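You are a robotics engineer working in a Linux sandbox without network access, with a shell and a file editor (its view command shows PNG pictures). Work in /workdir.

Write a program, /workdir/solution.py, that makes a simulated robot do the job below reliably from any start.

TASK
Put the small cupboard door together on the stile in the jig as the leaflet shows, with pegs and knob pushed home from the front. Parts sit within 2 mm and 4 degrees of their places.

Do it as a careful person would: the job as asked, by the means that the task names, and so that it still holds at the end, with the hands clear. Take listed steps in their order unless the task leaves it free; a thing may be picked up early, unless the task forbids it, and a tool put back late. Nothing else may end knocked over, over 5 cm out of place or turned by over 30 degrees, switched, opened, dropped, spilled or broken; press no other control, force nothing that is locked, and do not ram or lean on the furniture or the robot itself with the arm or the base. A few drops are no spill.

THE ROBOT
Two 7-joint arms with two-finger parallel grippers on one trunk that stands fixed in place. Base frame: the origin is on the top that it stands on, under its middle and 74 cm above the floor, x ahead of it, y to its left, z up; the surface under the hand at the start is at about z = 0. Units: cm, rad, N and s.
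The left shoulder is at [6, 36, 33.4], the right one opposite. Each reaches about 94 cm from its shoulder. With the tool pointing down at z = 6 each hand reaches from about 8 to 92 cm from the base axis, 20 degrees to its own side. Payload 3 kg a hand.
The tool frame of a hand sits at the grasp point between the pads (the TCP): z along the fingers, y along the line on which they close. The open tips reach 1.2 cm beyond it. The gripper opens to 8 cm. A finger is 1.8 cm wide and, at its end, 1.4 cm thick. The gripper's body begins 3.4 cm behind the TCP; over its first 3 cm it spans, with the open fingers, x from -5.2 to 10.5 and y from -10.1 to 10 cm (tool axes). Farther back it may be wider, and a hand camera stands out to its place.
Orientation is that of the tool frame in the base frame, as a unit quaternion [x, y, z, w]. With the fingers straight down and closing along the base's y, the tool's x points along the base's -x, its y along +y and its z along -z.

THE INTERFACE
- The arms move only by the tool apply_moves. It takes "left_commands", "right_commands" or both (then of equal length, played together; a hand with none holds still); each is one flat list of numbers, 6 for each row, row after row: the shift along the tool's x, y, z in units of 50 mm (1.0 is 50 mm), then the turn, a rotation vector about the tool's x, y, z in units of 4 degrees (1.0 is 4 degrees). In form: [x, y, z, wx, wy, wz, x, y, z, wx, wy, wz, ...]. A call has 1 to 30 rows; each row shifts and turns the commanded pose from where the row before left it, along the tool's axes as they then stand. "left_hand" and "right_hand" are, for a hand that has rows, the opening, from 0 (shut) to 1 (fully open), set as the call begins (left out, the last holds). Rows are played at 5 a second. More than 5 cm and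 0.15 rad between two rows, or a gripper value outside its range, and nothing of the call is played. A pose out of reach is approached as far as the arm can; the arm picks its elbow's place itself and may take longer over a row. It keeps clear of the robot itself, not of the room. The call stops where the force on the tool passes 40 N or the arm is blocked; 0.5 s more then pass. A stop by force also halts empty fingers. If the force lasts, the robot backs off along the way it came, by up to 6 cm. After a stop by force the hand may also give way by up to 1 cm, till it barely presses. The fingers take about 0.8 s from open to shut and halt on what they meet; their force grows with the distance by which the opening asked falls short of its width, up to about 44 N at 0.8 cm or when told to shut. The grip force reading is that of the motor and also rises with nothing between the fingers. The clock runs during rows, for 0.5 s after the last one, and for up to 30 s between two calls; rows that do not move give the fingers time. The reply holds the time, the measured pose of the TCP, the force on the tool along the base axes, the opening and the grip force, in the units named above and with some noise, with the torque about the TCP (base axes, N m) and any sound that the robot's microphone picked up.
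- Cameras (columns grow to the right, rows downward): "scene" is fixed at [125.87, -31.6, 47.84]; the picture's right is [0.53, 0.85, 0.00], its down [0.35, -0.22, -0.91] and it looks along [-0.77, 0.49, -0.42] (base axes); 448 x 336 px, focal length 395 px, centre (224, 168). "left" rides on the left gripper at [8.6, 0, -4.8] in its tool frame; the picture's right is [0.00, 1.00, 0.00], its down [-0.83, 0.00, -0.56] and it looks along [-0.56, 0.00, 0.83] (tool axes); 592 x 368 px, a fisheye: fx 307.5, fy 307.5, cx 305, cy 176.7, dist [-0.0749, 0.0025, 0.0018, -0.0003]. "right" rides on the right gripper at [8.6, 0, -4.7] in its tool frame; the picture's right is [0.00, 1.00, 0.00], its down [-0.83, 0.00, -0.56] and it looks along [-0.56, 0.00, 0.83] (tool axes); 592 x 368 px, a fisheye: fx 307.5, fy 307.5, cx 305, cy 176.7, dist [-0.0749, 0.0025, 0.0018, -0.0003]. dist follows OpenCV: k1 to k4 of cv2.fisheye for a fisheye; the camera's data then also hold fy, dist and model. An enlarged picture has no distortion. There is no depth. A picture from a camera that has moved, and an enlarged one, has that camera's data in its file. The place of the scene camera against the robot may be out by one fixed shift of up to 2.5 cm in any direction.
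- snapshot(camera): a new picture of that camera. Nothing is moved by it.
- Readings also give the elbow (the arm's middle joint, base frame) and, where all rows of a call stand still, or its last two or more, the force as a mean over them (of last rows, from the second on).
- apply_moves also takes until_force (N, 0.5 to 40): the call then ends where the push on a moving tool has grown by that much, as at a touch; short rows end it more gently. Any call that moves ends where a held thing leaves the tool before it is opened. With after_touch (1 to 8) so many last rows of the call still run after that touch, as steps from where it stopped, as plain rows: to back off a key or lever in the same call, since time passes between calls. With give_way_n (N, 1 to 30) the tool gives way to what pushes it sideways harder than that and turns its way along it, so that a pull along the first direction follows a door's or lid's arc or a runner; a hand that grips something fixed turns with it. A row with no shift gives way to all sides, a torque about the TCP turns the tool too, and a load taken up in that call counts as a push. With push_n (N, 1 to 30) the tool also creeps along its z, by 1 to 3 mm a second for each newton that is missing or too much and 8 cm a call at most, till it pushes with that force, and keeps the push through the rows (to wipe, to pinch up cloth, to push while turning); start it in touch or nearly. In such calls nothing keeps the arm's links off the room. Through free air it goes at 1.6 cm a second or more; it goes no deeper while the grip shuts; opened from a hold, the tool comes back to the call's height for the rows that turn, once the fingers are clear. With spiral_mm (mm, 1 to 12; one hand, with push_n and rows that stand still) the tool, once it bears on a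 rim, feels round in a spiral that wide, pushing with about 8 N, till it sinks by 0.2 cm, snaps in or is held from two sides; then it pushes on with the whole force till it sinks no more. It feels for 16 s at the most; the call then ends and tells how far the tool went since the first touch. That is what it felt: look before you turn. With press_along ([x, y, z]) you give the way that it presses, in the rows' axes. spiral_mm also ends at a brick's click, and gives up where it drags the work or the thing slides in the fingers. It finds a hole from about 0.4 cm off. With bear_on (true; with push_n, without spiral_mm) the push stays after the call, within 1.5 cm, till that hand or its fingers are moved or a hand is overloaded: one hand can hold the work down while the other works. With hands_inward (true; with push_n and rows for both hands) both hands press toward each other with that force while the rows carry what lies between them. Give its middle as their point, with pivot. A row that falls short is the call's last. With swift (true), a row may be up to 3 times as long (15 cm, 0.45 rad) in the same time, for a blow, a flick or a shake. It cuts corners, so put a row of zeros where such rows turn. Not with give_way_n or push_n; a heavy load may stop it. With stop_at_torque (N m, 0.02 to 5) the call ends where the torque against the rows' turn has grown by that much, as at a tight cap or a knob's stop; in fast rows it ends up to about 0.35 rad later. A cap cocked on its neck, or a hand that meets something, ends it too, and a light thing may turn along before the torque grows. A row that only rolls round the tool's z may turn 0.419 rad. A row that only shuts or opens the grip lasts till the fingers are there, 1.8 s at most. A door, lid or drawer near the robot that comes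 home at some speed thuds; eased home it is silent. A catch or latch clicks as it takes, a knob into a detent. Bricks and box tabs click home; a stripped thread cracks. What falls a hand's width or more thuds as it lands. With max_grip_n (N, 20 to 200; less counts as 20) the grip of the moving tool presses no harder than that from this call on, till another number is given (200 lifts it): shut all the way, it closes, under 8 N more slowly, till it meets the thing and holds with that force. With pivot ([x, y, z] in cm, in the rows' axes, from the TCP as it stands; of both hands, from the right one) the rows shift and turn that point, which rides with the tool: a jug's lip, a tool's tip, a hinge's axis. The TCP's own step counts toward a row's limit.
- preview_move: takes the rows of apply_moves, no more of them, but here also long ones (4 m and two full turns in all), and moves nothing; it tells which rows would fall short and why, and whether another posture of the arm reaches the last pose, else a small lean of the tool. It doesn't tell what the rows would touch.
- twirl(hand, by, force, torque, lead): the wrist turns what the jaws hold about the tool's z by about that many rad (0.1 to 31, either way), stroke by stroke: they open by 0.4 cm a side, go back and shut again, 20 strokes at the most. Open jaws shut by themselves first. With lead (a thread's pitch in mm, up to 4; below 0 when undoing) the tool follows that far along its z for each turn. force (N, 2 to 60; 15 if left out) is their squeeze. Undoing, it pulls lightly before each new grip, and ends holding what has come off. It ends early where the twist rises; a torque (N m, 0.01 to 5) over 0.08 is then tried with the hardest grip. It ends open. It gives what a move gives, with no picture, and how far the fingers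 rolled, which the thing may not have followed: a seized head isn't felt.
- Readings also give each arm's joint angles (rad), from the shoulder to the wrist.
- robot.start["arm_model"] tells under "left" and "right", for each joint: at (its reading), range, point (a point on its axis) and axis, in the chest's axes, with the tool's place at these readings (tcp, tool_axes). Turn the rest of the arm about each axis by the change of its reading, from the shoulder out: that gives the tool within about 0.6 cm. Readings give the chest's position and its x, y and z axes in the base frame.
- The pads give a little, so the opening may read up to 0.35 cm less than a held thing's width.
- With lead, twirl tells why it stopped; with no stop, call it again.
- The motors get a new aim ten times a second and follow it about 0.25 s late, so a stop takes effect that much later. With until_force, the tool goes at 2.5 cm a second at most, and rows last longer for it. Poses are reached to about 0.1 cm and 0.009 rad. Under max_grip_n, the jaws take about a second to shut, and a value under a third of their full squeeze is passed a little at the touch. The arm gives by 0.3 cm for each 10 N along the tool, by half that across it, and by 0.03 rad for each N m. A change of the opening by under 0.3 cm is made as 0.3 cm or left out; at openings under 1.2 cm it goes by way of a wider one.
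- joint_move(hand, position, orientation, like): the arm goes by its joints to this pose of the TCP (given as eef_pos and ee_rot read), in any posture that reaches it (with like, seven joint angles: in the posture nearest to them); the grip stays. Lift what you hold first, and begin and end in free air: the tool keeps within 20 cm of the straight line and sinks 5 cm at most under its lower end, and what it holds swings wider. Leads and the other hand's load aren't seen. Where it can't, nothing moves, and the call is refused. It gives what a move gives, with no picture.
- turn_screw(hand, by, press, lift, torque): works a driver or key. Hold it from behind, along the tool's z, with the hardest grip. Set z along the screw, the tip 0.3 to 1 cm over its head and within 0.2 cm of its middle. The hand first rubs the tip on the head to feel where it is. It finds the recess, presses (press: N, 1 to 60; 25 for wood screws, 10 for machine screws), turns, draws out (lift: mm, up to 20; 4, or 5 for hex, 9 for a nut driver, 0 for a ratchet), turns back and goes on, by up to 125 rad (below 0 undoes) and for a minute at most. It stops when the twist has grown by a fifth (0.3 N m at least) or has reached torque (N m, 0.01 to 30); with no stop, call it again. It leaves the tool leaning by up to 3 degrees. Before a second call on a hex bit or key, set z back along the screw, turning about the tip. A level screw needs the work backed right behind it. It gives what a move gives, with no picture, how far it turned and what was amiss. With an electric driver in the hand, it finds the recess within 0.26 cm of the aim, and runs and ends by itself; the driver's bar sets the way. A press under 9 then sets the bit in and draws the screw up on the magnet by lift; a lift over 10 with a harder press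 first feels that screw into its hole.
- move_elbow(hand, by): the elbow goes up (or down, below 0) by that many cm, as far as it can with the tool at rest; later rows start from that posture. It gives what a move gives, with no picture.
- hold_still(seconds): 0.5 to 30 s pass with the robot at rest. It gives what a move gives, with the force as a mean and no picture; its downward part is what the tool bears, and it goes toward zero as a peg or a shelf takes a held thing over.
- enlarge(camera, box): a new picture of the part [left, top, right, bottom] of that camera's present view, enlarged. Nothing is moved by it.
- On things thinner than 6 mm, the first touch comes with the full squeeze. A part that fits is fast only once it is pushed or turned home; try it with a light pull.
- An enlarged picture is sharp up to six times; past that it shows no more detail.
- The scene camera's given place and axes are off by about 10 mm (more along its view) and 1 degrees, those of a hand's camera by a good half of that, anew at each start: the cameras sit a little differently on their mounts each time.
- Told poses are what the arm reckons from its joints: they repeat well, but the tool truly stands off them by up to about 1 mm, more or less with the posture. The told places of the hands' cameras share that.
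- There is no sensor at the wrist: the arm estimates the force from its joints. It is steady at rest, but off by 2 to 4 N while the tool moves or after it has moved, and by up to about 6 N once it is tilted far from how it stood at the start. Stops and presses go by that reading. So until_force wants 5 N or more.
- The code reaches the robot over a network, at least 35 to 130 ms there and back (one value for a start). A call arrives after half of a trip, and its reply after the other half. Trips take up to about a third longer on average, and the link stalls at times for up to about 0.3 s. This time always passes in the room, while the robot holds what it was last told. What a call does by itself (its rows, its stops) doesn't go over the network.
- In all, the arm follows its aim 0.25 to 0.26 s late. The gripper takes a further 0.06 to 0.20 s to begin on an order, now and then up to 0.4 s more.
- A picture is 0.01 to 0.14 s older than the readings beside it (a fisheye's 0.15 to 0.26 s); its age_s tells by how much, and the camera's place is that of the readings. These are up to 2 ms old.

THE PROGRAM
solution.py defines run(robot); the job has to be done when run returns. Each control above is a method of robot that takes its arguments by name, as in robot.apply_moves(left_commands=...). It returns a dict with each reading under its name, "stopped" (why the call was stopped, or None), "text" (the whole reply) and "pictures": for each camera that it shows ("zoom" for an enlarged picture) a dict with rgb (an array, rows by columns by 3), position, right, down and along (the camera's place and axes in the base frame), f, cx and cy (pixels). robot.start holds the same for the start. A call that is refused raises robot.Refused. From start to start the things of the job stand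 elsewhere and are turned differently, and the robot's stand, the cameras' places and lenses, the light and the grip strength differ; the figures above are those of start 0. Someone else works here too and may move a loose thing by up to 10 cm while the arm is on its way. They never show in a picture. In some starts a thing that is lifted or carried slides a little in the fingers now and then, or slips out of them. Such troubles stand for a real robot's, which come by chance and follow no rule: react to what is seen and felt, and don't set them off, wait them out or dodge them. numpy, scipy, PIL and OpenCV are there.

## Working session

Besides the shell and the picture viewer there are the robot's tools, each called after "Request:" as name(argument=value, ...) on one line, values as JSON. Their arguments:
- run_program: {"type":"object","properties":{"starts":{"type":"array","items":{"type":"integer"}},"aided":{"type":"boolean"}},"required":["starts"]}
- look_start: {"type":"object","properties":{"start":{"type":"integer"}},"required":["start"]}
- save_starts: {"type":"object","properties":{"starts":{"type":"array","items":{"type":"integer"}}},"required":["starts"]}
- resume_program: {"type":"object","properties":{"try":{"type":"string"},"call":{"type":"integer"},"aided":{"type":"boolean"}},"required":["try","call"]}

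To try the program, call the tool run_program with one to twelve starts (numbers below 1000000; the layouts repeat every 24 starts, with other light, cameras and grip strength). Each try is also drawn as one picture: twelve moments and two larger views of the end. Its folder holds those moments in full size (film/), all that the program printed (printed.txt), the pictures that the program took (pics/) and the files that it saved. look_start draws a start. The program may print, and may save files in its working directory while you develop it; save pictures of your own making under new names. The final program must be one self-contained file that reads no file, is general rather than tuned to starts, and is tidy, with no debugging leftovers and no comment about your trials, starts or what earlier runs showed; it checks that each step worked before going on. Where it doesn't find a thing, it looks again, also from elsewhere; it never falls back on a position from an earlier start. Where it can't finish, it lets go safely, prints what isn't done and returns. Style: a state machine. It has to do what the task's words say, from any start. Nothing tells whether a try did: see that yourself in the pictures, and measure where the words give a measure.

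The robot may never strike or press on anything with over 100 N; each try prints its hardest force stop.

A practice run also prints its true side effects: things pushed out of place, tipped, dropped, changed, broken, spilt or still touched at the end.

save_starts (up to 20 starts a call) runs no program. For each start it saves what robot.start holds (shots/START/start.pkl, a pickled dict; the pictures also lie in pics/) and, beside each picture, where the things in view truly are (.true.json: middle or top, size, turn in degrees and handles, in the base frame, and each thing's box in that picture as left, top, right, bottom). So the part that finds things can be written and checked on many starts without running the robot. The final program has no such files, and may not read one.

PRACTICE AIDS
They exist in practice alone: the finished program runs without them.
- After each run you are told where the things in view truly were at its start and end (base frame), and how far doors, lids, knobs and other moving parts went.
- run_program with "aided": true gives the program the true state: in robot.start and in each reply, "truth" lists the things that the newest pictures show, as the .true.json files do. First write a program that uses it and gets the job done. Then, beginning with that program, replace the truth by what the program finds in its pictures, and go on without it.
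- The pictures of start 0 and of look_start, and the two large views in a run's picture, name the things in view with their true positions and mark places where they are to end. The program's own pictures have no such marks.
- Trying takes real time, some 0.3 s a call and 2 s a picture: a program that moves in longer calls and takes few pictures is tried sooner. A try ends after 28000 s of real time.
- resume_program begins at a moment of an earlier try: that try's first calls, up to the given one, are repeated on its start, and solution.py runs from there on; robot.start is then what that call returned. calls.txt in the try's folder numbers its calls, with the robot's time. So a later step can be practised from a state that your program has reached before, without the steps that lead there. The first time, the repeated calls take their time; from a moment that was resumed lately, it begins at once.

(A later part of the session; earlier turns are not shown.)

```bash
cd /workdir && cat src/j_job.py
```

```text
# ----------------------------------------------------------------------------
# The job
# ----------------------------------------------------------------------------
State = enum.Enum("State", "SURVEY SEARCH SORT CHOOSE SLIDE TAKE HAND_OVER LAY_DOWN INSERT VERIFY PRESS "
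                           "CHECK RECOVER GIVE_UP FINISH END")
HOME = 0.12          # a part that stands out by less than this is home
TOLERANCE = 0.19     # and by less than this, once more pushing brings nothing
HOLDING = 8          # the least squeeze (N) of fingers that hold something
RELAYED = ("stile", "panel")     # the kinds that are large enough to go from hand to hand
SETBACKS = 14        # so many may come between one part going home and the next; a miss counts half


class Job:
    """The state machine. Each state is the method of its name, which returns the next state."""

    def __init__(self, robot):
        self.rig = Rig(robot)
        self.bench = Bench(self.rig)
        self.slot = self.part = self.plan = self.helper = self.trouble = None
        self.state, self.setbacks, self.tries, self.checks = State.SURVEY, 0, 0, 0

    def run(self):
        while self.state is not State.END:
            log("---", self.state.name) if self.state.name not in "CHOOSE TAKE INSERT VERIFY" else None  # DBG
            checkpoint(self) if self.state.name in "CHOOSE CHECK" else None  # DBG
            try:
                self.state = getattr(self, self.state.name.lower())()
            except Exception as trouble:
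                log(__import__('traceback').format_exc()) if not isinstance(trouble, Trouble) else None  # DBG
                log("!!! trouble in", self.state.name, trouble)  # DBG
                self.trouble, self.setbacks = trouble, self.setbacks + (1 if self.state is State.INSERT else 2)
                self.state = (State.FINISH if self.state is State.GIVE_UP
                              else State.RECOVER if self.setbacks <= SETBACKS else State.GIVE_UP)

    # -- finding -------------------------------------------------------------
    def survey(self):
        if not self.bench.survey():
            raise Trouble("the board does not show clearly")
        return State.CHOOSE

    def search(self):
        """Look for what is lost. A rail that lies on something unknown is first taken off it."""
        bench = self.bench
        near = bench.lost[0].near
        cover = next((rail for rail in bench.loose("rail") if rail.bottom > DECK + 1), None)
        if cover and near is None:
            bench.lost[0].near = cover.middle
            self.rig.unseen = Boxes.span(both(10, cover.middle[0]), both(10, cover.middle[1]), (0, cover.bottom))
            return self.make_room([cover])
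        bench.reset()
        bench.search(carry(bench.home, self.rig.rng.uniform((-35, -15, 0), (25, 20, 0))) if near is None else near)
        if bench.lost:
            bench.lost[0].near = None
            bench.survey()
        if bench.lost:
            raise Trouble(f"a {bench.lost[0].kind} is not to be found")
        return State.CHOOSE

    def sort(self):
        """Tell the middle rail from the end rails, and their grooved sides, by looking at the sides."""
        bench = self.bench
        rails = [b for b in bench.bodies if b.kind == "rail"]
        for rail, side in itertools.product(bench.loose("rail"), (-1, 1)):
            if sort_rails(rails)[2] < 1.9 and abs(rail.grooves[int(side > 0)]) < 0.7 and not bench.read_side(rail, side):
                bench.lose(rail, rail.middle)
                bench.views = []
                return State.SEARCH
        if bench.views:
            bench.calibrate()
        middle, ends, lead = sort_rails(rails)
        log("lead", lead)  # DBG
        if lead < 0.7:
            doubtful = min(bench.loose("rail"), key=lambda rail: np.abs(rail.grooves).sum() + rail.moves / 2)
            doubtful.grooves /= 2
            return self.make_room([doubtful])
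        middle.shape = MIDDLE_RAIL
        for rail, side in ends.items():
            rail.shape = END_RAIL
            if side == 0:
                rail.place, rail.grooves = rail.place @ turn(Z, math.pi), rail.grooves[::-1]
        return State.CHOOSE

    # -- planning ------------------------------------------------------------
    def plan_for(self, part, slot):
        def liking(tools, targets):
            """A hand is better whose camera looks down, at the leading end, and into the place."""
            tips = np.einsum("nba,nb->na", tools[:, :3, :3], targets[:, :3, 3] + slot.lead * slot.way - tools[:, :3, 3])
            sight = unit(carry(inv(CAMERA_MOUNT), tips))
            into = np.einsum("nab,nb->na", (tools @ CAMERA_MOUNT)[:, :3, :3], sight) @ slot.way
            return (3 * np.maximum(np.arccos(sight[:, 2]) - 0.4, 0) + 5 * np.maximum(0.5 - into, 0)
                    + 10 * np.maximum(into - 0.9, 0) * slot.is_pin + 2 * (tools[:, 2, 0] > 0.5))

        place = moved(slot.pose, -slot.is_pin * (0.9 if part.base in self.rig.arms else 0.3) * slot.way)
        return choose(self.rig, part, [place @ t for t in slot.turns], (slot.depth + 3.5) * slot.way, liking)

    def errands(self):
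        """The best order for what comes next, as slot, part and plan; all rails are thought through together."""
        bench = self.bench
        step = next(step for step in bench.steps if not all(slot.part for slot in step))
        slots = [slot for slot in step if not slot.part]
        parts = [p for p in bench.loose(step[0].kind) if (p.shape is MIDDLE_RAIL) == (step[0].name == "middle rail")]
        orders = []
        for slot, part in itertools.product(slots if step[0].kind == "rail" else slots[:1], parts):
            orders.append([(slot, part, self.plan_for(part, slot))])
            if part.kind == "rail" and len(bench.loose("rail")) > 1:
                before = part.place
                slot.part, part.base, part.place = part, bench.hinge, slot.place
                orders[-1] += self.errands()
                slot.part, part.base, part.place = None, bench.board, before
        return min(orders, key=lambda order: sum(plan.cost if plan else 100 - k for k, (_, _, plan) in enumerate(order)))

    def choose(self):
        bench = self.bench
        if not (bench.found and bench.track()):
            return State.SURVEY
        if any(arm.load for arm in self.rig.arms):
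            return self.carry_on()
        self.tries = 0
        if bench.lost:
            return State.SEARCH
        if any(rail.shape is RAIL for rail in bench.loose("rail")):
            return State.SORT
        self.slot = next((slot for slot in bench.slots if slot.part and not slot.done), None)
        if self.slot:
            return State.VERIFY
        if all(slot.done for slot in bench.slots):
            return State.CHECK
        errands = self.errands()
        awkward = [part for _, part, plan in errands if plan is None]
        if awkward and awkward[0].kind in RELAYED:
            self.slot, self.part, _ = errands[0]
            self.plan = choose_lift(self.rig, self.part)
            if self.plan:
                return State.TAKE
        if awkward:
            try:
                return self.make_room(awkward if awkward[0].kind == "rail" else bench.loose(awkward[0].kind))
            except Trouble:
                if errands[0][2] is None:
                    raise
        self.slot, self.part, self.plan = errands[0]
        return State.TAKE

    def carry_on(self):
        """With a part in the hand: try its place again, or get a fresh grip by the other hand or by laying it down."""
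        again, lay = self.slot and self.plan_for(self.part, self.slot), None
        if self.part.kind in RELAYED and (not (again and self.part.base.hold.sure) or self.tries >= 4):
            self.plan = choose_relay(self.rig, self.part.base)
            if self.plan:
                return State.HAND_OVER
        if not again or self.tries >= 4:
            lay = choose(self.rig, self.part, self.resting_places(self.part), -LIFT * Z)
        if not (again or lay):
            raise Trouble(f"no place to lay the {self.part.kind} down")
        self.slot, self.plan = (None, lay) if lay else (self.slot, again)
        return State.LAY_DOWN if lay else State.INSERT

    def resting_places(self, part):
        bench = self.bench
        if part.kind == "rail":
            return [spot @ t for spot in free_spots(self.rig, bench.board, part) for t in HALF_TURNS]
        taken = [b.middle for b in bench.loose() if b is not part or part.kind != "stile"]
        racks = [bench.board.pose @ place for place in RACKS[part.kind]]
        turns = next(slot.turns for slot in bench.slots if slot.kind == part.kind)
        return [rack @ t for rack in racks if all(norm(rack[:3, 3] - m) > 2.5 for m in taken) for t in turns]

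    def make_room(self, parts):
        """Plan to lay or slide one of the parts, or else a rail next to one, to where it is easy to take."""
        bench = self.bench
        neighbours = [rail for rail in bench.loose("rail") if rail not in parts
                      and any(rail.boxes.gaps(np.eye(4)[None], part.boxes)[0] < 3 for part in parts)]
        self.slot = None
        for self.part in sorted(parts + neighbours, key=lambda part: part.moves // 2):
            if self.part.moves >= 6:
                continue
            lay = choose(self.rig, self.part, self.resting_places(self.part), -LIFT * Z, sure=False)
            slide = None
            if self.part.kind in RELAYED + ("rail",) and not (lay and lay.hold.sure):
                slide = choose_slide(self.rig, bench.board, self.part)
            if lay or slide:
                self.plan = slide or lay
                self.part.moves += 1
                return State.SLIDE if slide else State.TAKE
        raise Trouble(f"no hand can get at the {parts[0].kind}")

    # -- handling ------------------------------------------------------------
    def approach(self, arm, part, q, gap):
        """Bring the hand before the part and look at it once more. Tells whether it is there."""
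        rig = self.rig
        rig.jaws(arm, gap)
        rig.bring(arm, q)
        before = part.pose
        if not self.bench.refit(part, arm):
            self.bench.lose(part, part.middle)
            return False
        far, angle = apart(before, part.pose)
        return far < 0.8 and (angle < 0.12 or part.is_pin)

    def slide(self):
        """Press on a lying part with both fingertips and draw it along."""
        rig, part, plan, arm = self.rig, self.part, self.plan, self.plan.arm
        log("=====", "slide", arm.name, untwist(part.place), untwist(inv(self.bench.board.pose) @ plan.target))  # DBG
        if not self.approach(arm, part, plan.q, PRESS_GAP):
            return State.CHOOSE
        touch = part.pose @ plan.tool
        rig.settle(arm, moved(touch, 0.8 * Z))
        if rig.glide(arm, moved(touch, -0.7 * Z), 0.2, until_force=5) or abs(arm.middle[2] - touch[2, 3]) > 0.5:
            raise Trouble(f"the fingertips did not meet the {part.kind}'s top")
        grip = inv(part.pose) @ arm.pose
        rig.glide(arm, moved(arm.pose, -0.25 * Z), 0.15)
        log("pressing", arm.force)  # DBG
        rig.glide(arm, moved(plan.target @ grip, -0.25 * Z), 0.6)
        log("slid", arm.force)  # DBG
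        reached = arm.pose @ inv(grip)
        part.pose = moved(reached, (part.middle[2] - reached[2, 3]) * Z)
        rig.glide(arm, moved(arm.pose, 1.5 * Z))
        arm.aim = arm.pose
        rig.glide(arm, arm.pose @ shift(z=-BACK))
        if not self.bench.refit(part, arm, 3.0, 0.5):
            self.bench.lose(part, part.middle)
        return State.CHOOSE

    def grasp(self, arm, part, hold, before):
        """Go from so far before the grip to it, and shut the fingers on the part."""
        rig, way_in = self.rig, part.pose @ hold.tool @ straddling(hold.width)
        rig.settle(arm, moved(way_in[0], before))
        if not all(rig.glide(arm, goal, 0.5, until_force=9) for goal in way_in):
            raise Trouble(f"the hand met something on its way to the {part.kind}")
        rig.jaws(arm, 0)
        log("shut", arm.gap, hold.width, arm.force, arm.squeeze)  # DBG
        if abs(arm.gap + 0.08 - hold.width) > (0.25 if hold.sure else 0.45) or arm.squeeze < HOLDING:
            raise Trouble(f"the fingers missed the {part.kind}")
        part.base, part.place = arm, inv(hold.tool)
        arm.load, arm.hold = part, hold

    def take(self):
        rig, part, arm, hold = self.rig, self.part, self.plan.arm, self.plan.hold
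        F = inv(self.bench.board.pose) @ (part.pose if self.plan.target is None else self.plan.target) @ hold.tool  # DBG
        log("=====", self.slot.name if self.slot else "lay " + part.kind, arm.name, round(self.plan.cost, 1), hold.sure, "x", F[:3, 0], "z", F[:3, 2], "at", F[:3, 3])  # DBG
        try:
            if not self.approach(arm, part, self.plan.q_pick, hold.gap):
                return State.CHOOSE
            part.rest = part.place
            self.grasp(arm, part, hold, -3.5 * (part.pose @ hold.tool)[:3, 2])
        except Trouble:
            part.failures.append((arm, hold.tool))
            raise
        if not rig.glide(arm, moved(arm.pose, LIFT * Z), 1.0):
            raise Trouble(f"the {part.kind} did not come up")
        return State.CHOOSE if self.plan.target is None else State.INSERT if self.slot else State.LAY_DOWN

    def hand_over(self):
        """Hold the part out in the air, and take it over with the other hand."""
        rig, part, plan, taker, giver = self.rig, self.part, self.plan, self.plan.arm, self.part.base
        rig.jaws(taker, plan.hold.gap)
        rig.bring(giver, plan.q_place)
        self.feel_load(giver)
        if not self.bench.see_held(giver, [giver, None]):
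            raise Trouble(f"the {part.kind} does not show in the hand")
        grip = part.pose @ plan.hold.tool
        rig.travel(taker, taker.chain.solve(grip @ shift(z=-BACK), plan.q_pick)[0][0])
        if not self.bench.see_held(giver, [taker, giver]):
            raise Trouble(f"the {part.kind} does not show between the hands")
        self.grasp(taker, part, plan.hold, -3.5 * (part.pose @ plan.hold.tool)[:3, 2])
        self.let_go(giver, taker)
        rig.park(giver)
        self.tries = 0
        return State.CHOOSE

    def let_go(self, arm, base):
        """Ease off any push, open the fingers and draw the hand back."""
        if apart(arm.aim, arm.pose)[0] > 0.15:
            self.rig.glide(arm, arm.pose, 0.3)
        self.rig.jaws(arm, arm.gap + 0.9)
        arm.load.ride(base)
        arm.load = None
        self.rig.glide(arm, arm.aim @ shift(z=-BACK))

    def lay_down(self):
        rig, bench, part, arm, target = self.rig, self.bench, self.part, self.plan.arm, self.plan.target
        rig.bring(arm, self.plan.q_place)
        self.feel_load(arm)
        target = inv(bench.board.pose) @ target
        bench.measure(arm, bench.look(arm, around(part)), bench.board.pose @ target)
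        goal = bench.board.pose @ target @ inv(part.place)
        rig.settle(arm, moved(goal, (3.2 if part.kind == "panel" else 1.2) * Z))
        rig.glide(arm, moved(goal, -0.4 * Z), 0.3, until_force=6)
        if abs(arm.middle[2] - goal[2, 3]) > 0.6 and self.tries < 6:
            raise Trouble(f"the {part.kind} did not come to rest")
        self.let_go(arm, bench.board)
        part.place = target
        if not bench.refit(part, arm, 1.5, 0.3):
            bench.lose(part, part.middle)
        return State.CHOOSE

    def feel_load(self, arm):
        if arm.gap < 0.3 or arm.squeeze < HOLDING:
            raise Trouble(f"the {self.part.kind} left the fingers")
        if abs(arm.gap - arm.hold.width) > 0.5:
            arm.hold = arm.hold._replace(width=arm.gap, sure=False)

    def tool_for(self, ahead):
        """The tool's pose with the held part so far before its place."""
        slot, part = self.slot, self.part
        return moved(slot.nearest(part.pose, slot.pose), -ahead * slot.way) @ inv(part.place)

    def gauge(self, arm, earlier=()):
        """Measure the held part against its place. Gives the new views."""
        slot, part, bench = self.slot, self.part, self.bench
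        self.feel_load(arm)
        window = CORNERS * slot.window @ bench.hinge.pose[:3, :3].T
        tip = part.middle + min(slot.lead, (slot.mouth - part.middle) @ slot.way) * slot.way
        views = bench.look(arm, np.vstack([tip + window, slot.mouth + window]), self.helper)
        held, door = bench.measure(arm, views, shift(*slot.mouth), earlier)
        if door < 0.6:
            bench.found = self.tries < 1
            raise Trouble("the door is not where it was")
        if held < 0.45:
            raise Trouble(f"the {part.kind} does not show in the hand")
        return views

    def left_to_go(self, arm):
        return (self.tool_for(0)[:3, 3] - arm.middle) @ self.slot.way

    def push(self, arm, aim, force, step=0.3):
        """Push the held part on till so much is left or the force is reached. Gives what is left."""
        way = self.slot.way
        self.rig.glide(arm, moved(arm.aim, (self.tool_for(aim) - arm.aim)[:3, 3] @ way * way), step, until_force=force)
        self.feel_load(arm)
        left = self.left_to_go(arm)
        log("pushed", force, "left", round(left, 3), arm.force @ self.bench.hinge.pose[:3, :3], (arm.middle - self.tool_for(left)[:3, 3]) @ self.bench.hinge.pose[:3, :3])  # DBG
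        return left

    def feel_in(self, arm):
        """Let the held part, which bears on a rim, feel round for its way in."""
        reply = self.rig.play(arm, np.zeros((3, 6)), push_n=10, spiral_mm=3.5,
                              press_along=(self.slot.way @ arm.pose[:3, :3]).tolist())
        log("spiral", reply["text"].split("\n")[-1][:200])  # DBG

    def enter(self, arm):
        """Push the held part in gently, and see that it has truly entered. Gives what is left."""
        slot, part = self.slot, self.part
        enough = 0.3 if part.kind == "panel" else 1.26 if slot.is_pin else slot.depth - 0.45
        aim, force = 0.8 if slot.is_pin else -0.4, 7 if slot.pinched else 10
        left = self.push(arm, aim, force)
        if left > enough and self.tries and not slot.pinched:
            self.feel_in(arm)
            left = self.push(arm, aim, force)
        if left < enough:
            held = part.place
            self.gauge(arm)
            left = self.left_to_go(arm)
            off, angle = apart(self.tool_for(left) @ part.place, part.pose)
            log("entered", round(left, 2), round(off, 2), round(angle, 3))  # DBG
            part.place = held if slot.is_pin else part.place
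            if left < enough + 0.15 and off < 1.0 and angle < 0.4:
                return left
        raise Trouble(f"the {part.kind} does not go in")

    def drive_home(self, arm, left):
        """Push harder on the held part, which has entered, and let go of it."""
        slot, part = self.slot, self.part
        for force, aim in slot.pushes:
            if left > max(1.5 * aim, 0.08):
                left = self.push(arm, aim, force, 0.15)
        if left > (1.4 if slot.is_pin else 0.4):
            raise Trouble(f"the {part.kind} does not go home")
        slot.part, part.slot = part, slot
        slot.plan = self.plan._replace(hold=arm.hold) if arm.hold.sure else self.plan
        self.let_go(arm, self.bench.hinge)
        return State.PRESS if slot.is_pin else State.VERIFY

    def insert(self):
        rig, bench, slot, arm = self.rig, self.bench, self.slot, self.plan.arm
        self.feel_load(arm)
        if apart(arm.pose, self.tool_for(slot.depth + 2))[0] > 1:
            rig.bring(arm, self.plan.q_place)
        bench.reset()
        rig.settle(arm, moved(self.tool_for(slot.depth + 2), bench.hinge.pose[:3, :3] @ slot.aside))
        self.feel_load(arm)
        way_in = [self.tool_for(ahead) for ahead in np.linspace(slot.depth + 0.6, 0, 4)]
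        self.helper = bench.post_helper(arm, slot, way_in + [way_in[-1] @ shift(z=-BACK)])
        views = self.gauge(arm)
        if room_along(HAND + fingers(arm.gap), self.tool_for(0.9 * slot.is_pin)[None], rig.all_but(self.part),
                      -slot.depth * slot.way)[0] < -0.1:
            raise Trouble(f"the {self.part.kind} has slid too far in the fingers")
        rig.settle(arm, self.tool_for(slot.depth + 0.7))
        self.gauge(arm, views)
        rig.settle(arm, self.tool_for(slot.depth + 0.4))
        if slot.kind == "panel" and self.push(arm, slot.depth - 2.0, 10) > slot.depth - 1.7:
            raise Trouble("the panel does not pass between the tenons")
        return self.drive_home(arm, self.enter(arm))

    def verify(self):
        slot, bench = self.slot, self.bench
        if not bench.track():
            return State.SURVEY
        out = bench.inspect(slot)
        if out is None and slot.is_pin and slot.presses < 3:
            return State.PRESS
        if out is None:
            bench.lose(slot.part, slot.part.middle)
            raise Trouble(f"the {slot.name} is not in its place")
        if out > (HOME if slot.presses < 2 else TOLERANCE):
            return State.PRESS
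        slot.done, self.setbacks = True, 0
        return State.CHOOSE

    def press(self):
        """Bring home a part that stands out: pinch or poke a pin, take hold of any other and push again."""
        rig, slot, part = self.rig, self.slot, self.slot.part
        slot.presses += 1
        if slot.presses > 5:
            self.trouble = Trouble(f"the {slot.name} does not go home")
            return State.GIVE_UP
        if slot.is_pin:
            if not self.bench.track():
                return State.SURVEY
            (self.pinch_home if slot.pinched else self.poke_home)(-part.shape.edges[:, 0, 1].min())
            part.pose = slot.nearest(part.pose, slot.pose)
            return State.VERIFY
        self.part, self.plan = part, slot.plan
        arm, hold = self.plan.arm, self.plan.hold
        rig.jaws(arm, hold.width + 0.9)
        rig.bring(arm, self.plan.q_place)
        if self.bench.standing_out(slot, self.bench.look(arm, around(part, 2.0))) is None:
            return State.VERIFY
        target = inv(self.bench.home) @ self.plan.target
        part.pose = moved(self.bench.board.pose @ target, part.middle - (self.bench.board.pose @ target)[:3, 3])
        self.grasp(arm, part, hold, -3 * slot.way)
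        slot.part = part.slot = None
        return self.drive_home(arm, slot.depth)

    def reach_pin(self, tools, costs, gap):
        """Bring a hand to the best of the tool poses, which are given against the slot's place. Gives the arm."""
        rig, slot, tools = self.rig, self.slot, np.array(tools)
        poses, plans = slot.pose @ tools, []
        backs = -BACK * poses[:, :3, 2]
        free = room_along(HAND.grown(0.25) + fingers(gap), poses, rig.all_but(slot.part), backs) > 0.05
        for arm in rig.arms:
            q, awkward = postures_along(rig, arm, poses, [backs], rig.all_but(arm))
            plans += zip(np.where(free, costs + awkward, np.inf), itertools.repeat(arm), q, tools)
        cost, arm, q, tool = min(plans, key=lambda plan: plan[0])
        if not np.isfinite(cost):
            raise Trouble(f"no hand reaches the {slot.name}")
        rig.jaws(arm, gap)
        rig.bring(arm, q)
        if self.bench.align(self.bench.look(arm, carry(slot.pose, CORNERS * [5, 4, 3])), slot.pose) < 0.45:
            raise Trouble("the door does not show clearly")
        rig.settle(arm, slot.pose @ tool @ shift(z=-4))
        if not rig.glide(arm, slot.pose @ tool, 0.5, until_force=9):
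            raise Trouble(f"the hand met something at the {slot.name}")
        return arm

    def pinch_home(self, head):
        """Squeeze a pin, whose head is so long, and its stile together."""
        rig, slot, width = self.rig, self.slot, head + 2.0
        over = shift(0, 2 - width / 2, 0) @ turn(X, math.pi * (slot.place[2, 2] < 0))
        ways = grid((0, -0.3, 0.3), (-1, 1))
        arm = self.reach_pin([over @ pinch(side * Y, lean, (0, 0, 0)) for lean, side in ways], abs(ways[:, 0]), width + 3.4)
        rig.jaws(arm, 0)
        rig.read(rig.robot.hold_still(seconds=0.7))
        log("pinched", arm.name, arm.gap, width, arm.force @ self.bench.hinge.pose[:3, :3])  # DBG
        there = arm.gap > width - 0.5
        rig.jaws(arm, width + 2.0)
        rig.glide(arm, arm.aim @ shift(z=-BACK))
        if not there:
            self.bench.lose(slot.part, slot.part.middle)
            raise Trouble(f"the {slot.name} is not in its hole")

    def poke_home(self, head):
        """Push on the end of a pin, whose head is so long, with the edge of the shut fingers."""
        rig, slot = self.rig, self.slot
        ways = grid(np.array([35, 40, 45, 50, 60]) * DEG, (0, math.pi))
        tools = [shift(y=-head - 2) @ edgewise(tilt) @ turn(Z, flip) for tilt, flip in ways]
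        arm = self.reach_pin(tools, abs(ways[:, 0] - 45 * DEG), 0)
        start, force = arm.aim, 2 + 5 * slot.presses
        rig.glide(arm, moved(start, (2.1 + 0.04 * force) * slot.way), 0.15, until_force=force)
        log("poked", arm.name, (arm.middle - start[:3, 3]) @ self.bench.hinge.pose[:3, :3], arm.force @ self.bench.hinge.pose[:3, :3])  # DBG
        rig.glide(arm, start, 0.7)
        rig.glide(arm, start @ shift(z=-BACK))

    def check(self):
        """Look over the whole door once more; a part that does not show in its place is looked at closely."""
        self.checks += 1
        doubtful = self.bench.review() if self.checks < 3 else []
        for slot in doubtful:
            slot.done = False
        return State.CHOOSE if doubtful else State.FINISH

    # -- when something went wrong ---------------------------------------------
    def over_rest(self, part):
        return norm((part.middle - carry(self.bench.board.pose, part.rest[:3, 3]))[:2]) < 3

    def recover(self):
        """Find out what the hands hold, and draw them back. A part that slips as it is lifted is set down again."""
        rig, bench, slot = self.rig, self.bench, self.slot
        rig.unseen = Boxes()
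        rig.read(rig.robot.hold_still(seconds=1.0))
        if isinstance(self.trouble, Knock):
            bench.found = False
        for arm in sorted(rig.arms, key=lambda arm: bool(arm.load)):
            part = arm.load
            if part and arm.squeeze < HOLDING:
                rig.jaws(arm, 0)
            if part and arm.gap < 0.3:
                if not self.over_rest(part):
                    bench.lose(part, part.middle)
                part.base, part.place, arm.load = bench.board, part.rest, None
            elif part and abs(arm.gap - arm.hold.width) > 0.5 and self.over_rest(part):
                rig.glide(arm, moved(arm.pose, -LIFT * Z), 0.4, until_force=5)
                self.let_go(arm, bench.board)
                part.place = part.rest
            if arm.load:
                self.tries += 1
                if slot and apart(arm.pose, self.tool_for(slot.depth / 2))[0] < slot.depth / 2 + 1.5:
                    rig.glide(arm, moved(arm.aim, (self.left_to_go(arm) - slot.depth - 2) * slot.way), 0.6)
                elif rig.clearance(arm, arm.q, rig.shell(arm), rig.obstacles(arm))[0] < 1.5:
                    rig.glide(arm, moved(arm.pose, LIFT * Z), until_force=15)
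            elif rig.clearance(arm, arm.q, rig.shell(arm), rig.obstacles(arm))[0] < 1.5:
                rig.jaws(arm, max(arm.gap + 0.9, arm.hold.width + 0.9 if part else 0))
                rig.glide(arm, arm.pose @ shift(z=-BACK), until_force=15)
        for arm in rig.arms:
            if not arm.load:
                with contextlib.suppress(Trouble):
                    rig.park(arm)
        return State.CHOOSE

    def give_up(self):
        """Put down what a hand still holds."""
        rig, part, self.slot = self.rig, self.part, None
        for arm in rig.arms:
            if arm.load:
                with contextlib.suppress(Trouble, rig.robot.Refused):
                    self.plan = choose(rig, part, self.resting_places(part), -LIFT * Z)
                    if self.plan:
                        self.lay_down()
            if arm.load:
                rig.glide(arm, moved(arm.pose, -arm.middle[2] * Z), 0.5, until_force=6)
                self.let_go(arm, self.bench.board)
        return State.FINISH

    def finish(self):
        for arm in self.rig.arms:
            with contextlib.suppress(Trouble, self.rig.robot.Refused):
                self.rig.park(arm)
        undone = [slot.name for slot in self.bench.slots if not slot.done]
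        print(f"Not done: {', '.join(undone)} ({self.trouble})" if undone else "The door is together.")
        return State.END


def run(robot):
    (restored(robot) if robot.start["time"] > 1 else Job(robot)).run()  # DBG
    return  # DBG
    Job(robot).run()
```

```bash
cd /workdir && cat src/i_bench.py
```

```text
# ----------------------------------------------------------------------------
# The bench: what the pictures have shown of the things on the table
# ----------------------------------------------------------------------------
# Pairs of an eye and what it looks at, in the board frame.
SURVEY = {"right": [((-25, 2, 42), (-22, 2, 2)), ((-44, 8, 33), (-22, -2, 2)), ((-16, 26, 44), (-14, 8, 2)),
                    ((-8, 8, 44), (-2, 28, 12))],
          "left": [((2, -6, 42), (-12, 0, 2)), ((-22, -32, 30), (-22, -8, 3)), ((-2, 14, 40), (-14, 8, 2)),
                   ((16, -28, 32), (12, -4, 3))]}

# How far a fit may move each kind of thing: three shifts and three turns.
HAND_MOUNT = [0.6, 0.6, 1.0, 0.012, 0.012, 0.012]
SCENE_MOUNT = [1.5, 1.5, 2.5, 0.02, 0.02, 0.02]
FREE = [1, 1, 1, 0.03, 0.03, 0.03]
STEADY = [0.04, 0.04, 0.04, 0.001, 0.001, 0.001]
SWAY = [0.05, 0.05, 0.05, 0.001, 0.001, 0.001]
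NEARBY = [0.15, 0.15, 0.15, 0.004, 0.004, 0.004]
ON_BOARD = [0.05, 0.05, 0.02, 0.003, 0.003, 0.003]
IN_JOINT = [0.03, 0.03, 0.02, 0.012, 0.012, 0.012]
LOOSE = [0.3, 0.3, 0.2, 0.04, 0.04, 0.06]
IN_HAND = [0.3, 0.05, 0.3, 0.01, 0.06, 0.01]
ASKEW = [0.3, 0.3, 0.3, 0.1, 0.1, 0.1]


class Lost:
    """A part that has to be looked for, near a point or anywhere."""

    def __init__(self, kind, near):
        self.kind, self.near = kind, near


def directions(headings, heights):
    return np.array([[math.cos(a) * math.cos(e), math.sin(a) * math.cos(e), math.sin(e)]
                     for a, e in grid(headings, heights) * DEG])


def around(body, margin=1.0):
    """The corners of a box round the body."""
    ends = body.shape.edges[:, :2].reshape(-1, 3)
    return carry(body.pose, grid(*np.transpose([ends.min(axis=0) - margin, ends.max(axis=0) + margin])))


class Bench:
    """The board, the door and the loose parts, and the ways to look at them.

    The board is fitted anew wherever a hand works, which takes up that arm's own error there;
    home is its pose from the survey, kept up with the scene camera.
    """

    def __init__(self, rig):
        self.rig, self.rng = rig, rig.rng
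        self.board, self.home = Body("board", BOARD, np.eye(4)), None
        self.hinge, self.hinge_home = Body("hinge stile", HINGE_STILE, HINGE_AT, self.board), HINGE_AT
        self.leaflet = Body("leaflet", LEAFLET, np.eye(4))
        self.steps = door_steps(self.hinge)
        self.slots = [slot for step in self.steps for slot in step]
        self.bodies = rig.bodies = [self.board, self.hinge]
        self.bodies += [Part(kind, place, self.board) for kind, places in RACKS.items() for place in places]
        self.lost = [Lost("rail", None) for _ in JOINTS]
        self.views, self.found = [], False
        self.watched, self.clearness = None, 0     # the scene camera's own error, and how well it shows the board

    def loose(self, *kinds):
        return [b for b in self.bodies if isinstance(b, Part) and b.base is self.board and b.kind in (kinds or Part.KINDS)]

    def others(self, body):
        return boxes_of([b for b in self.bodies if b is not body])

    def reset(self):
        """Put board and door back at home."""
        self.board.pose, self.hinge.place = self.home, self.hinge_home
        for slot in self.slots:
            if slot.done:
                slot.part.place = slot.nearest(slot.part.place)

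    def track(self):
        """Follow the board, which may creep on the table, with the scene camera. Tells whether it is still found."""
        self.reset()
        view = self.rig.picture(None, carry(self.home, grid((-36, 30), (-18, 18), (0, 8))))
        slack = {self.board: [0.5, 0.5, 0.001, 0.0001, 0.0001, 0.02], self.hinge: None}
        share, _ = fit([view], slack, self.bodies, reach=(0.8, 0.4, 0.2, 0.1))[self.board]
        if self.watched is None:
            self.watched, self.clearness = inv(self.home) @ self.board.pose, share
        now = self.board.pose @ inv(self.watched)
        log("track", round(share, 2), round(self.clearness, 2), untwist(inv(self.home) @ now)[[0, 1, 5]])  # DBG
        if share < self.clearness - 0.18:
            self.found = False
        elif share > 0.55 and np.dot(apart(self.home, now), (1, 20)) > 0.1:
            self.home = now
        self.reset()
        return self.found

    def lose(self, part, near):
        if part.slot:
            part.slot.part, part.slot.done = None, False
        self.bodies.remove(part)
        self.lost.append(Lost(part.kind, near))

    # -- the whole table -----------------------------------------------------
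    def tour(self, stations, span):
        """Pictures from the stations, taken from above all that may stand on the table, and of the span."""
        rig, views = self.rig, []
        rig.unseen = Boxes.span((-45, 38), both(24), (0, 16)).at(self.board.pose)
        if self.leaflet not in self.bodies:
            rig.unseen += Boxes.span(both(35), (17, 55), (0, 27)).at(self.board.pose)
        for arm in rig.arms:
            if arm.middle[2] < 30:
                rig.park(arm)
        for arm in rig.arms[::-1]:
            own = []
            for eye, target in stations[arm.name]:
                offsets = np.vstack([np.zeros(3), 6 * np.eye(3), -6 * np.eye(3)[:2], 8 * self.rng.normal(size=(3, 3))])
                q, cost = rig.viewpoint(arm, carry(self.board.pose, target), carry(self.board.pose, eye + offsets),
                                        0.15 * norm(offsets, axis=1), own)
                if np.isfinite(cost):
                    rig.travel(arm, q)
                    own.append(rig.picture(arm, carry(arm.pose @ CAMERA_MOUNT, grid((-7.2, 7.2), (-7.8, 5.5), [10]))))
            rig.park(arm)
            views += own
        rig.unseen = Boxes()
        return views + [rig.picture(None, carry(self.board.pose, points)) for points in span]

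    def mounts(self, views, sway):
        """The slack of the views and of their lenses."""
        return {**{view.lens: SCENE_MOUNT if view.lens is self.rig.scene_lens else HAND_MOUNT for view in views},
                **dict.fromkeys(views, sway)}

    def aim_scene_lens(self, views, marks):
        """Fit the scene camera to the marks from several starts. Gives the share of their edges that match."""
        lens, trials = self.rig.scene_lens, []
        starts = [twist((0, 0, 0, *step, 0)) for step in sorted(0.015 * grid(range(-3, 4), range(-3, 4)), key=norm)]
        for lens.fix, rough in [(lens.fix, ()), (starts[0], (2, 1))] + [(start, (1,)) for start in starts]:
            shares = fit(views, {**dict.fromkeys(marks), **self.mounts(views, None)}, rough=rough,
                         reach=(0.8, 0.5, 0.3, 0.2, 0.1), count=150)
            trials.append((overall(shares.values()), lens.fix))
            if trials[-1][0] > 0.78:
                break
        share, lens.fix = max(trials, key=lambda trial: trial[0])
        log("scene", [round(t[0], 2) for t in trials])  # DBG
        return share

    def survey(self):
        """Find the board, how the cameras sit, the leaflet and the lost parts. Tells whether the board was found."""
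        rig = self.rig
        if self.home is None:
            cameras = {"left": rig.left, "right": rig.right, "scene": None}
            self.board.pose, _ = find_board([rig.view_of(p, cameras[name]) for name, p in rig.cameras.items()], self.rng)
        views = self.views = self.tour(SURVEY, [grid((-42, end), (-22, 24), (0, 10)) for end in (36, 2)])
        self.board.pose, _ = find_board(views, self.rng, self.board.pose)
        marks = [self.hinge] + self.loose("stile", "panel") + [s.part for s in self.slots if s.part and not s.is_pin]
        slack = {self.board: [3, 3, 0.05, 0.001, 0.001, 0.1], **dict.fromkeys(marks)}
        near, far = views[:-2], views[-2:]
        fit(near, {**slack, **self.mounts(near, None)}, rough=(3, 2, 1.2), reach=(), count=200)
        fit(near, {**slack, **self.mounts(near, FREE)}, rough=(1.5, 1, 0.6), reach=(0.8, 0.5, 0.3, 0.2), count=200)
        clear = self.aim_scene_lens(far, [self.board] + marks)
        slack.update(dict.fromkeys(marks, ON_BOARD))
        shares = fit(views, {**slack, **self.mounts(views, STEADY)}, reach=(0.15, 0.1), count=200)
        log([untwist(l.fix) for l in (rig.left.lens, rig.right.lens, rig.scene_lens)], [round(norm(v.sway[:3, 3]), 2) for v in views])  # DBG
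        log("board", shares)  # DBG
        self.home, self.hinge_home, self.watched = self.board.pose, self.hinge.place, None
        self.leaflet.pose, _ = find_leaflet(views, self.board, self.rng)
        if self.leaflet not in self.bodies:
            self.bodies.append(self.leaflet)
        fit(views, {self.leaflet: [1, 1, 0.01, 0.001, 0.001, 0.05]}, self.bodies, reach=(0.8, 0.4, 0.2))
        self.found = min(shares[self.board][0], shares[self.hinge][0], clear) > 0.62
        if self.found:
            for slot in self.slots:
                slot.done = slot.done and (slot.is_pin or shares[slot.part][0] > 0.55)
            self.identify(views)
        else:
            rig.left.lens.fix = rig.right.lens.fix = np.eye(4)
        return self.found

    def calibrate(self):
        """Refine the cameras' mounts, the board and the parts with all pictures since the survey."""
        slack = {self.board: [0.3, 0.3, 0.05, 0.001, 0.001, 0.01], self.hinge: ON_BOARD}
        slack.update(dict.fromkeys(self.loose("rail", "stile", "panel"), [0.2, 0.2, 0.2, 0.03, 0.03, 0.03]))
        fit(self.views, {**slack, **self.mounts(self.views, STEADY)}, self.bodies, reach=(0.4, 0.2, 0.1, 0.06), count=150)
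        self.home, self.hinge_home, self.views, self.watched = self.board.pose, self.hinge.place, [], None

    def identify(self, views):
        """Give up the loose parts that the views don't show in their places, and find the lost ones."""
        for part in self.loose():
            before = part.place
            share, count = fit(views, {part: LOOSE}, self.bodies, reach=(0.5, 0.25, 0.12), count=100)[part]
            if count > 30 and share < 0.5:
                log("missing", part.kind, round(share, 2), count)  # DBG
                self.lose(part, carry(self.board.pose, before[:3, 3]))
            elif count < 100 or part.kind != "rail":
                part.place = before
        for lost in sorted(self.lost, key=lambda lost: list(Part.KINDS).index(lost.kind)):
            region = (self.board.middle, 60) if lost.near is None else (lost.near, 20)
            found = find_part(lost.kind, Part.KINDS[lost.kind][0], views, self.board, self.bodies, self.rng, *region)
            if found is not None:
                part = Part(lost.kind, inv(self.board.pose) @ found, self.board)
                part.place = rolled(part.place, Z) if part.is_pin else part.place
                self.bodies.append(part)
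                self.lost.remove(lost)
                log("found", lost.kind, untwist(self.bodies[-1].place))  # DBG

    def search(self, near):
        """Look for the lost parts from all round a point."""
        spot = np.append(carry(inv(self.board.pose), near)[:2], 2.0)
        turned = self.rng.uniform(0, 60)
        ring = [spot + 32 * way for way in directions(turned + np.arange(0, 360, 72), [58])] + [spot + 32 * Z]
        ring.sort(key=lambda eye: carry(self.board.pose, eye)[1])
        stations = {"right": [(eye, spot) for eye in ring[:3]], "left": [(eye, spot) for eye in ring[3:]]}
        views = self.tour(stations, [spot + CORNERS * [16, 16, 6]])
        fit(views, {self.board: None, self.hinge: None, **dict.fromkeys(views, NEARBY)}, self.bodies, reach=(0.3, 0.15))
        keep(views[:3], self.bodies, "search")  # DBG
        self.identify(views)

    # -- one thing from near by ----------------------------------------------
    def look_at(self, target, eyes, penalties=None):
        """Bring the camera that does it most easily to one of the eyes; the arm, or None."""
        rig = self.rig
        choices = [(*rig.viewpoint(arm, target, eyes, penalties), arm) for arm in rig.arms if len(eyes)]
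        q, cost, arm = min(choices, key=lambda choice: choice[1], default=(None, np.inf, None))
        if not np.isfinite(cost):
            return None
        rig.bring(arm, q)
        return arm

    def look(self, arm, points, helper=None):
        """Enlarged pictures of the points by the arm's camera, the scene camera and the helper's camera."""
        others = [None, helper] if helper else [None]
        return [self.rig.picture(arm, points)] + [self.rig.picture(a, points).ride(self.board, self.home) for a in others]

    def post_helper(self, arm, slot, tools):
        """Bring the other hand's camera to see the slot from another side, clear of the arm at these poses.

        Gives that hand, or None.
        """
        rig, helper, target = self.rig, self.rig.other(arm), slot.mouth - 0.8 * slot.way
        postures, _ = arm.chain.solve(np.array(tools), [arm.q] * len(tools), 12)
        swept = [(HAND + fingers(arm.gap + 0.9)).at(tool) + arm.limbs(q) for tool, q in zip(tools, postures)]
        screens = self.others(arm.load) + swept[0]
        marks = np.vstack([slot.mouth + slot.corners @ self.hinge.pose[:3, :3].T - back * slot.way for back in (0.3, 0.9, 1.6)])
        sights = unit(target - np.array([(tools[0] @ CAMERA_MOUNT)[:3, 3], rig.cameras["scene"]["position"]]))
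        ways = directions(range(0, 360, 15), (5, 20, 35, 50))
        eyes = np.vstack([target + far * slot.viewing * ways for far in (1.1, 1.5, 1.9)])
        ways = unit(eyes - target)
        hidden = np.array([screens.hide(eye, marks).mean() for eye in eyes])
        costs = (3 * (ways @ slot.way) ** 2 + (ways @ sights.T) ** 2 @ [2, 1] + 4 * hidden
                 + 0.06 * norm(eyes - target, axis=1) + self.rng.uniform(0, 0.4, len(eyes)))
        order = [k for k in np.argsort(costs) if hidden[k] < 0.4 and screens.distances(eyes[k:k + 1]).min() > 5]
        order = order[:10] + order[10:100:3]
        rig.unseen = sum(swept, Boxes()).grown(1.0)
        try:
            q, cost = rig.viewpoint(helper, target, eyes[order], costs[order]) if order else (None, np.inf)
            if np.isfinite(cost):
                rig.travel(helper, q)
                log("helper", round(cost, 1), carry(inv(self.hinge.pose), (helper.pose @ CAMERA_MOUNT)[:3, 3]) - carry(inv(self.hinge.pose), target))  # DBG
                return helper
        except NoWay:
            log("no way for the helper")  # DBG
            return None
        finally:
            rig.unseen = Boxes()
        log("no helper", len(order))  # DBG
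        return None

    def read_side(self, rail, side):
        """Look for a groove in one of a rail's narrow sides. Tells whether the rail is still there."""
        screens, scored = self.others(rail), []
        for eye in np.vstack([rail.middle + far * directions(range(0, 360, 20), (22, 33, 44, 55, 75)) for far in (22, 34)]):
            if side * (eye - rail.middle) @ rail.pose[:3, 0] > 0.4 * norm(eye - rail.middle):
                seen, square = side_in_sight(rail, side, eye, screens)
                if seen.sum() >= 8:
                    scored.append((3 * (1 - square) + 1.5 * (1 - seen.mean()) + 0.02 * norm(eye - rail.middle), eye))
        scored.sort(key=lambda s: s[0])
        scored = scored[:6] + scored[6:42:3]
        arm = self.look_at(rail.middle, np.array([s[1] for s in scored]), np.array([s[0] for s in scored]))
        if arm is None:
            return True
        view = self.rig.picture(arm, around(rail))
        there = seek([view], rail, shift(*rail.middle), [1.2, 1.2, 0.2, 0.03, 0.03, 0.15], LOOSE, self.bodies, self.rng) > 0.6
        keep([view], self.bodies, "side")  # DBG
        if there:
            rail.grooves[int(side > 0)] += groove_evidence(view, rail, side, screens)
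            self.views += [view] if self.views else []
        return there

    def fit_door(self, views, focus, reach, extra=None):
        """Fit board and door, and the extra bodies with their slack, as they stand round the focus."""
        slack = {self.board: (focus, NEARBY), self.hinge: ON_BOARD, **{view: SWAY for view in views if view.base}}
        for slot in self.slots:
            if slot.done and not slot.is_pin:
                slot.part.place = slot.nearest(slot.part.place)
                slack[slot.part] = (self.hinge.pose @ shift(slot.place[0, 3]), IN_JOINT)
        return fit(views, {**slack, **(extra or {})}, self.bodies, reach=reach)

    def locate(self, view, focus, door):
        """Fit the board to one hand camera's view, from several starts across it."""
        trials = []
        for step in sorted(0.22 * grid((0, -1, 1), (0, -1, 1)), key=norm):
            self.board.pose = moved(self.home, view.pose[:3, :2] @ step)
            shares = fit([view], {self.board: (focus, NEARBY), **dict.fromkeys(door)}, self.bodies,
                         reach=(0.2, 0.1, 0.06), count=120)
            drift = norm(carry(self.board.pose @ inv(self.home), focus[:3, 3]) - focus[:3, 3])
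            trials.append((overall(shares.values()) - 0.2 * drift, self.board.pose))
            if trials[-1][0] > 0.85:
                break
        self.board.pose = max(trials, key=lambda trial: trial[0])[1]
        self.note = f"{trials[0][0]:.2f}>{max(t[0] for t in trials):.2f} {carry(inv(self.home) @ self.board.pose @ inv(self.home), focus[:3, 3]) - carry(inv(self.home), focus[:3, 3])}"  # DBG

    def align(self, views, focus):
        """Fit board and door afresh, and tie the other cameras' views to them. Gives the share that matches."""
        self.reset()
        door = [self.hinge] + [slot.part for slot in self.slots if slot.done and not slot.is_pin]
        fit(views[1:2], {self.board: None, **dict.fromkeys(door), views[1]: NEARBY}, self.bodies,
            reach=(0.3, 0.15, 0.1), count=150)
        note = ""  # DBG
        for view in views[2:]:
            self.locate(view.ride(None, None), focus, door)
            view.ride(self.board, self.board.pose)
            note = "helper " + self.note  # DBG
        self.locate(views[0], focus, door)
        share = overall(self.fit_door(views, focus, (0.16, 0.08)).values())
        log("  align", round(share, 2), self.note, note)  # DBG
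        return share

    def refit(self, part, arm, far=1.2, angle=0.15):
        """Look at a loose part and fit it anew, so far from where it was. Tells whether it is there."""
        views, before = self.look(arm, around(part, far + 1)), part.place
        self.align(views, shift(*part.middle))
        share = seek(views, part, shift(*part.middle), [far, far, 0.2, 0.03, 0.03, angle], LOOSE, self.bodies, self.rng)
        if share > 0.5:
            share = self.fit_door(views, shift(*part.middle), (0.15, 0.1, 0.06), {part: LOOSE})[part][0]
        keep(views, self.bodies, "refit")  # DBG
        if share < 0.6:
            part.place = before
        return share >= 0.6

    def measure(self, arm, views, focus, earlier=()):
        """Fit the held part and the door together; earlier views count for the part unless it has slid since.

        Gives the shares of the part's and the door's edges that match.
        """
        part, slack = arm.load, IN_HAND if arm.hold.sure else ASKEW
        for view, before in zip(views[1:], earlier[1:]):
            view.home, view.sway = before.home, before.sway
        if not earlier:
            self.align(views, focus)
        if not earlier or fit(views, {part: None}, self.bodies, reach=(0.1,))[part][0] < 0.65:
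            for view in earlier:
                view.stale = part
            seek(views, part, arm.pose, np.array(slack) * [4, 2, 4, 4, 6, 1], slack, self.bodies, self.rng)
        shares = self.fit_door([*views, *earlier], focus, (0.16, 0.08, 0.05), {part: (arm.pose, slack)})
        held, _ = shares.pop(part)
        log("measure", part.kind, round(held, 2), "door", round(overall(shares.values()), 2), "hand", untwist(part.place @ arm.hold.tool), len(earlier))  # DBG
        keep(views, self.bodies, "measure")  # DBG
        return held, overall(shares.values())

    def see_held(self, arm, cameras):
        """Fit the part that the arm holds in the air to pictures by these cameras. Tells whether it shows."""
        part = arm.load
        views = [self.rig.picture(camera, around(part, 2.0)) for camera in cameras]
        share = seek(views, part, arm.pose, [1.2, 0.2, 1.0, 0.1, 0.4, 0.1], ASKEW, self.bodies, self.rng)
        keep(views, self.bodies, "held")  # DBG
        return share > 0.5

    def standing_out(self, slot, views):
        """How far the slot's part stands out of its place; None where the views don't show it there."""
        part, done, trials = slot.part, slot.done, []
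        slot.done = False
        if self.align(views, slot.pose) < 0.45:
            raise Trouble("the door does not show clearly")
        place, way = slot.nearest(part.pose, slot.pose), slot.way
        for out in (0, 0.25, 0.5, 0.8, 1.1, 1.5, 1.9, 2.3):
            part.pose, droop = moved(place, -out * way), slot.is_pin * min(out, 1.0)
            slack = (frame(way, X + Y + Z, slot.mouth), [0.03, 0.03, 0.2, 0.01 + 0.06 * droop, 0.01 + 0.06 * droop, 0.01])
            share, count = fit(views, {part: slack}, self.bodies, reach=(0.2 + 0.2 * droop, 0.12, 0.06), count=200)[part]
            trials.append((share * min(1, count / 30), part.place))
        share, part.place = max(trials, key=lambda trial: trial[0])
        slot.done = done
        out = max((place[:3, 3] - carry(part.pose, p) + place[:3, :3] @ p) @ way for p in slot.corners)
        log("out", slot.name, round(out, 3), [round(t[0], 2) for t in trials])  # DBG
        keep(views, self.bodies, "verify")  # DBG
        return out if share > 0.5 else None

    def inspect(self, slot):
        """How far the slot's part stands out, seen from near by across its way in."""
        part, place = slot.part, slot.pose
        target = place[:3, 3] - (0.6 if slot.is_pin else 0) * slot.way
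        ways = directions(range(180, 361, 15), (5, 20, 35, 50, 65, 80)) @ self.hinge.pose[:3, :3].T
        slant = np.abs(ways @ slot.way) if slot.is_pin else 1 - ways @ -self.hinge.pose[:3, 1]
        good = (slant > 0.15) & (slant < 0.6) if slot.is_pin else slant < 0.3
        eyes = np.vstack([target + far * slot.viewing * ways[good] for far in (1, 1.4)])
        costs = np.tile(3 * slant[good], 2) + 0.04 * norm(eyes - target, axis=1)
        free = [not self.others(part).grown(-0.1).hide(eye, target[None] - 0.7 * self.hinge.pose[:3, 1])[0] for eye in eyes]
        order = [k for k in np.argsort(costs) if free[k]]
        order = order[:6] + order[6:48:3]
        arm = self.look_at(target, eyes[order], costs[order])
        if arm is None:
            raise Trouble(f"no camera gets a view of the {slot.name}")
        return self.standing_out(slot, self.look(arm, around(part, 2.0)))

    def review(self):
        """The slots whose parts do not show in their places in a picture of the whole door."""
        middle = self.hinge.pose @ shift(z=6.1)
        ways = directions(range(240, 301, 15), (35, 45, 55)) @ self.hinge.pose[:3, :3].T
        arm = self.look_at(middle[:3, 3], middle[:3, 3] + 28 * ways, 2 * np.abs(ways @ middle[:3, 0]))
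        if arm is None:
            raise Trouble("no camera gets a view of the door")
        views = self.look(arm, carry(middle, CORNERS * [14, 4, 9]))
        self.align(views, middle)
        shares = fit(views[:1], {slot.part: IN_JOINT for slot in self.slots}, self.bodies, reach=(0.12, 0.08))
        log("review", shares)  # DBG
        keep(views, self.bodies, "review")  # DBG
        return [slot for slot in self.slots if shares[slot.part][0] < 0.5 and shares[slot.part][1] > 20]
```

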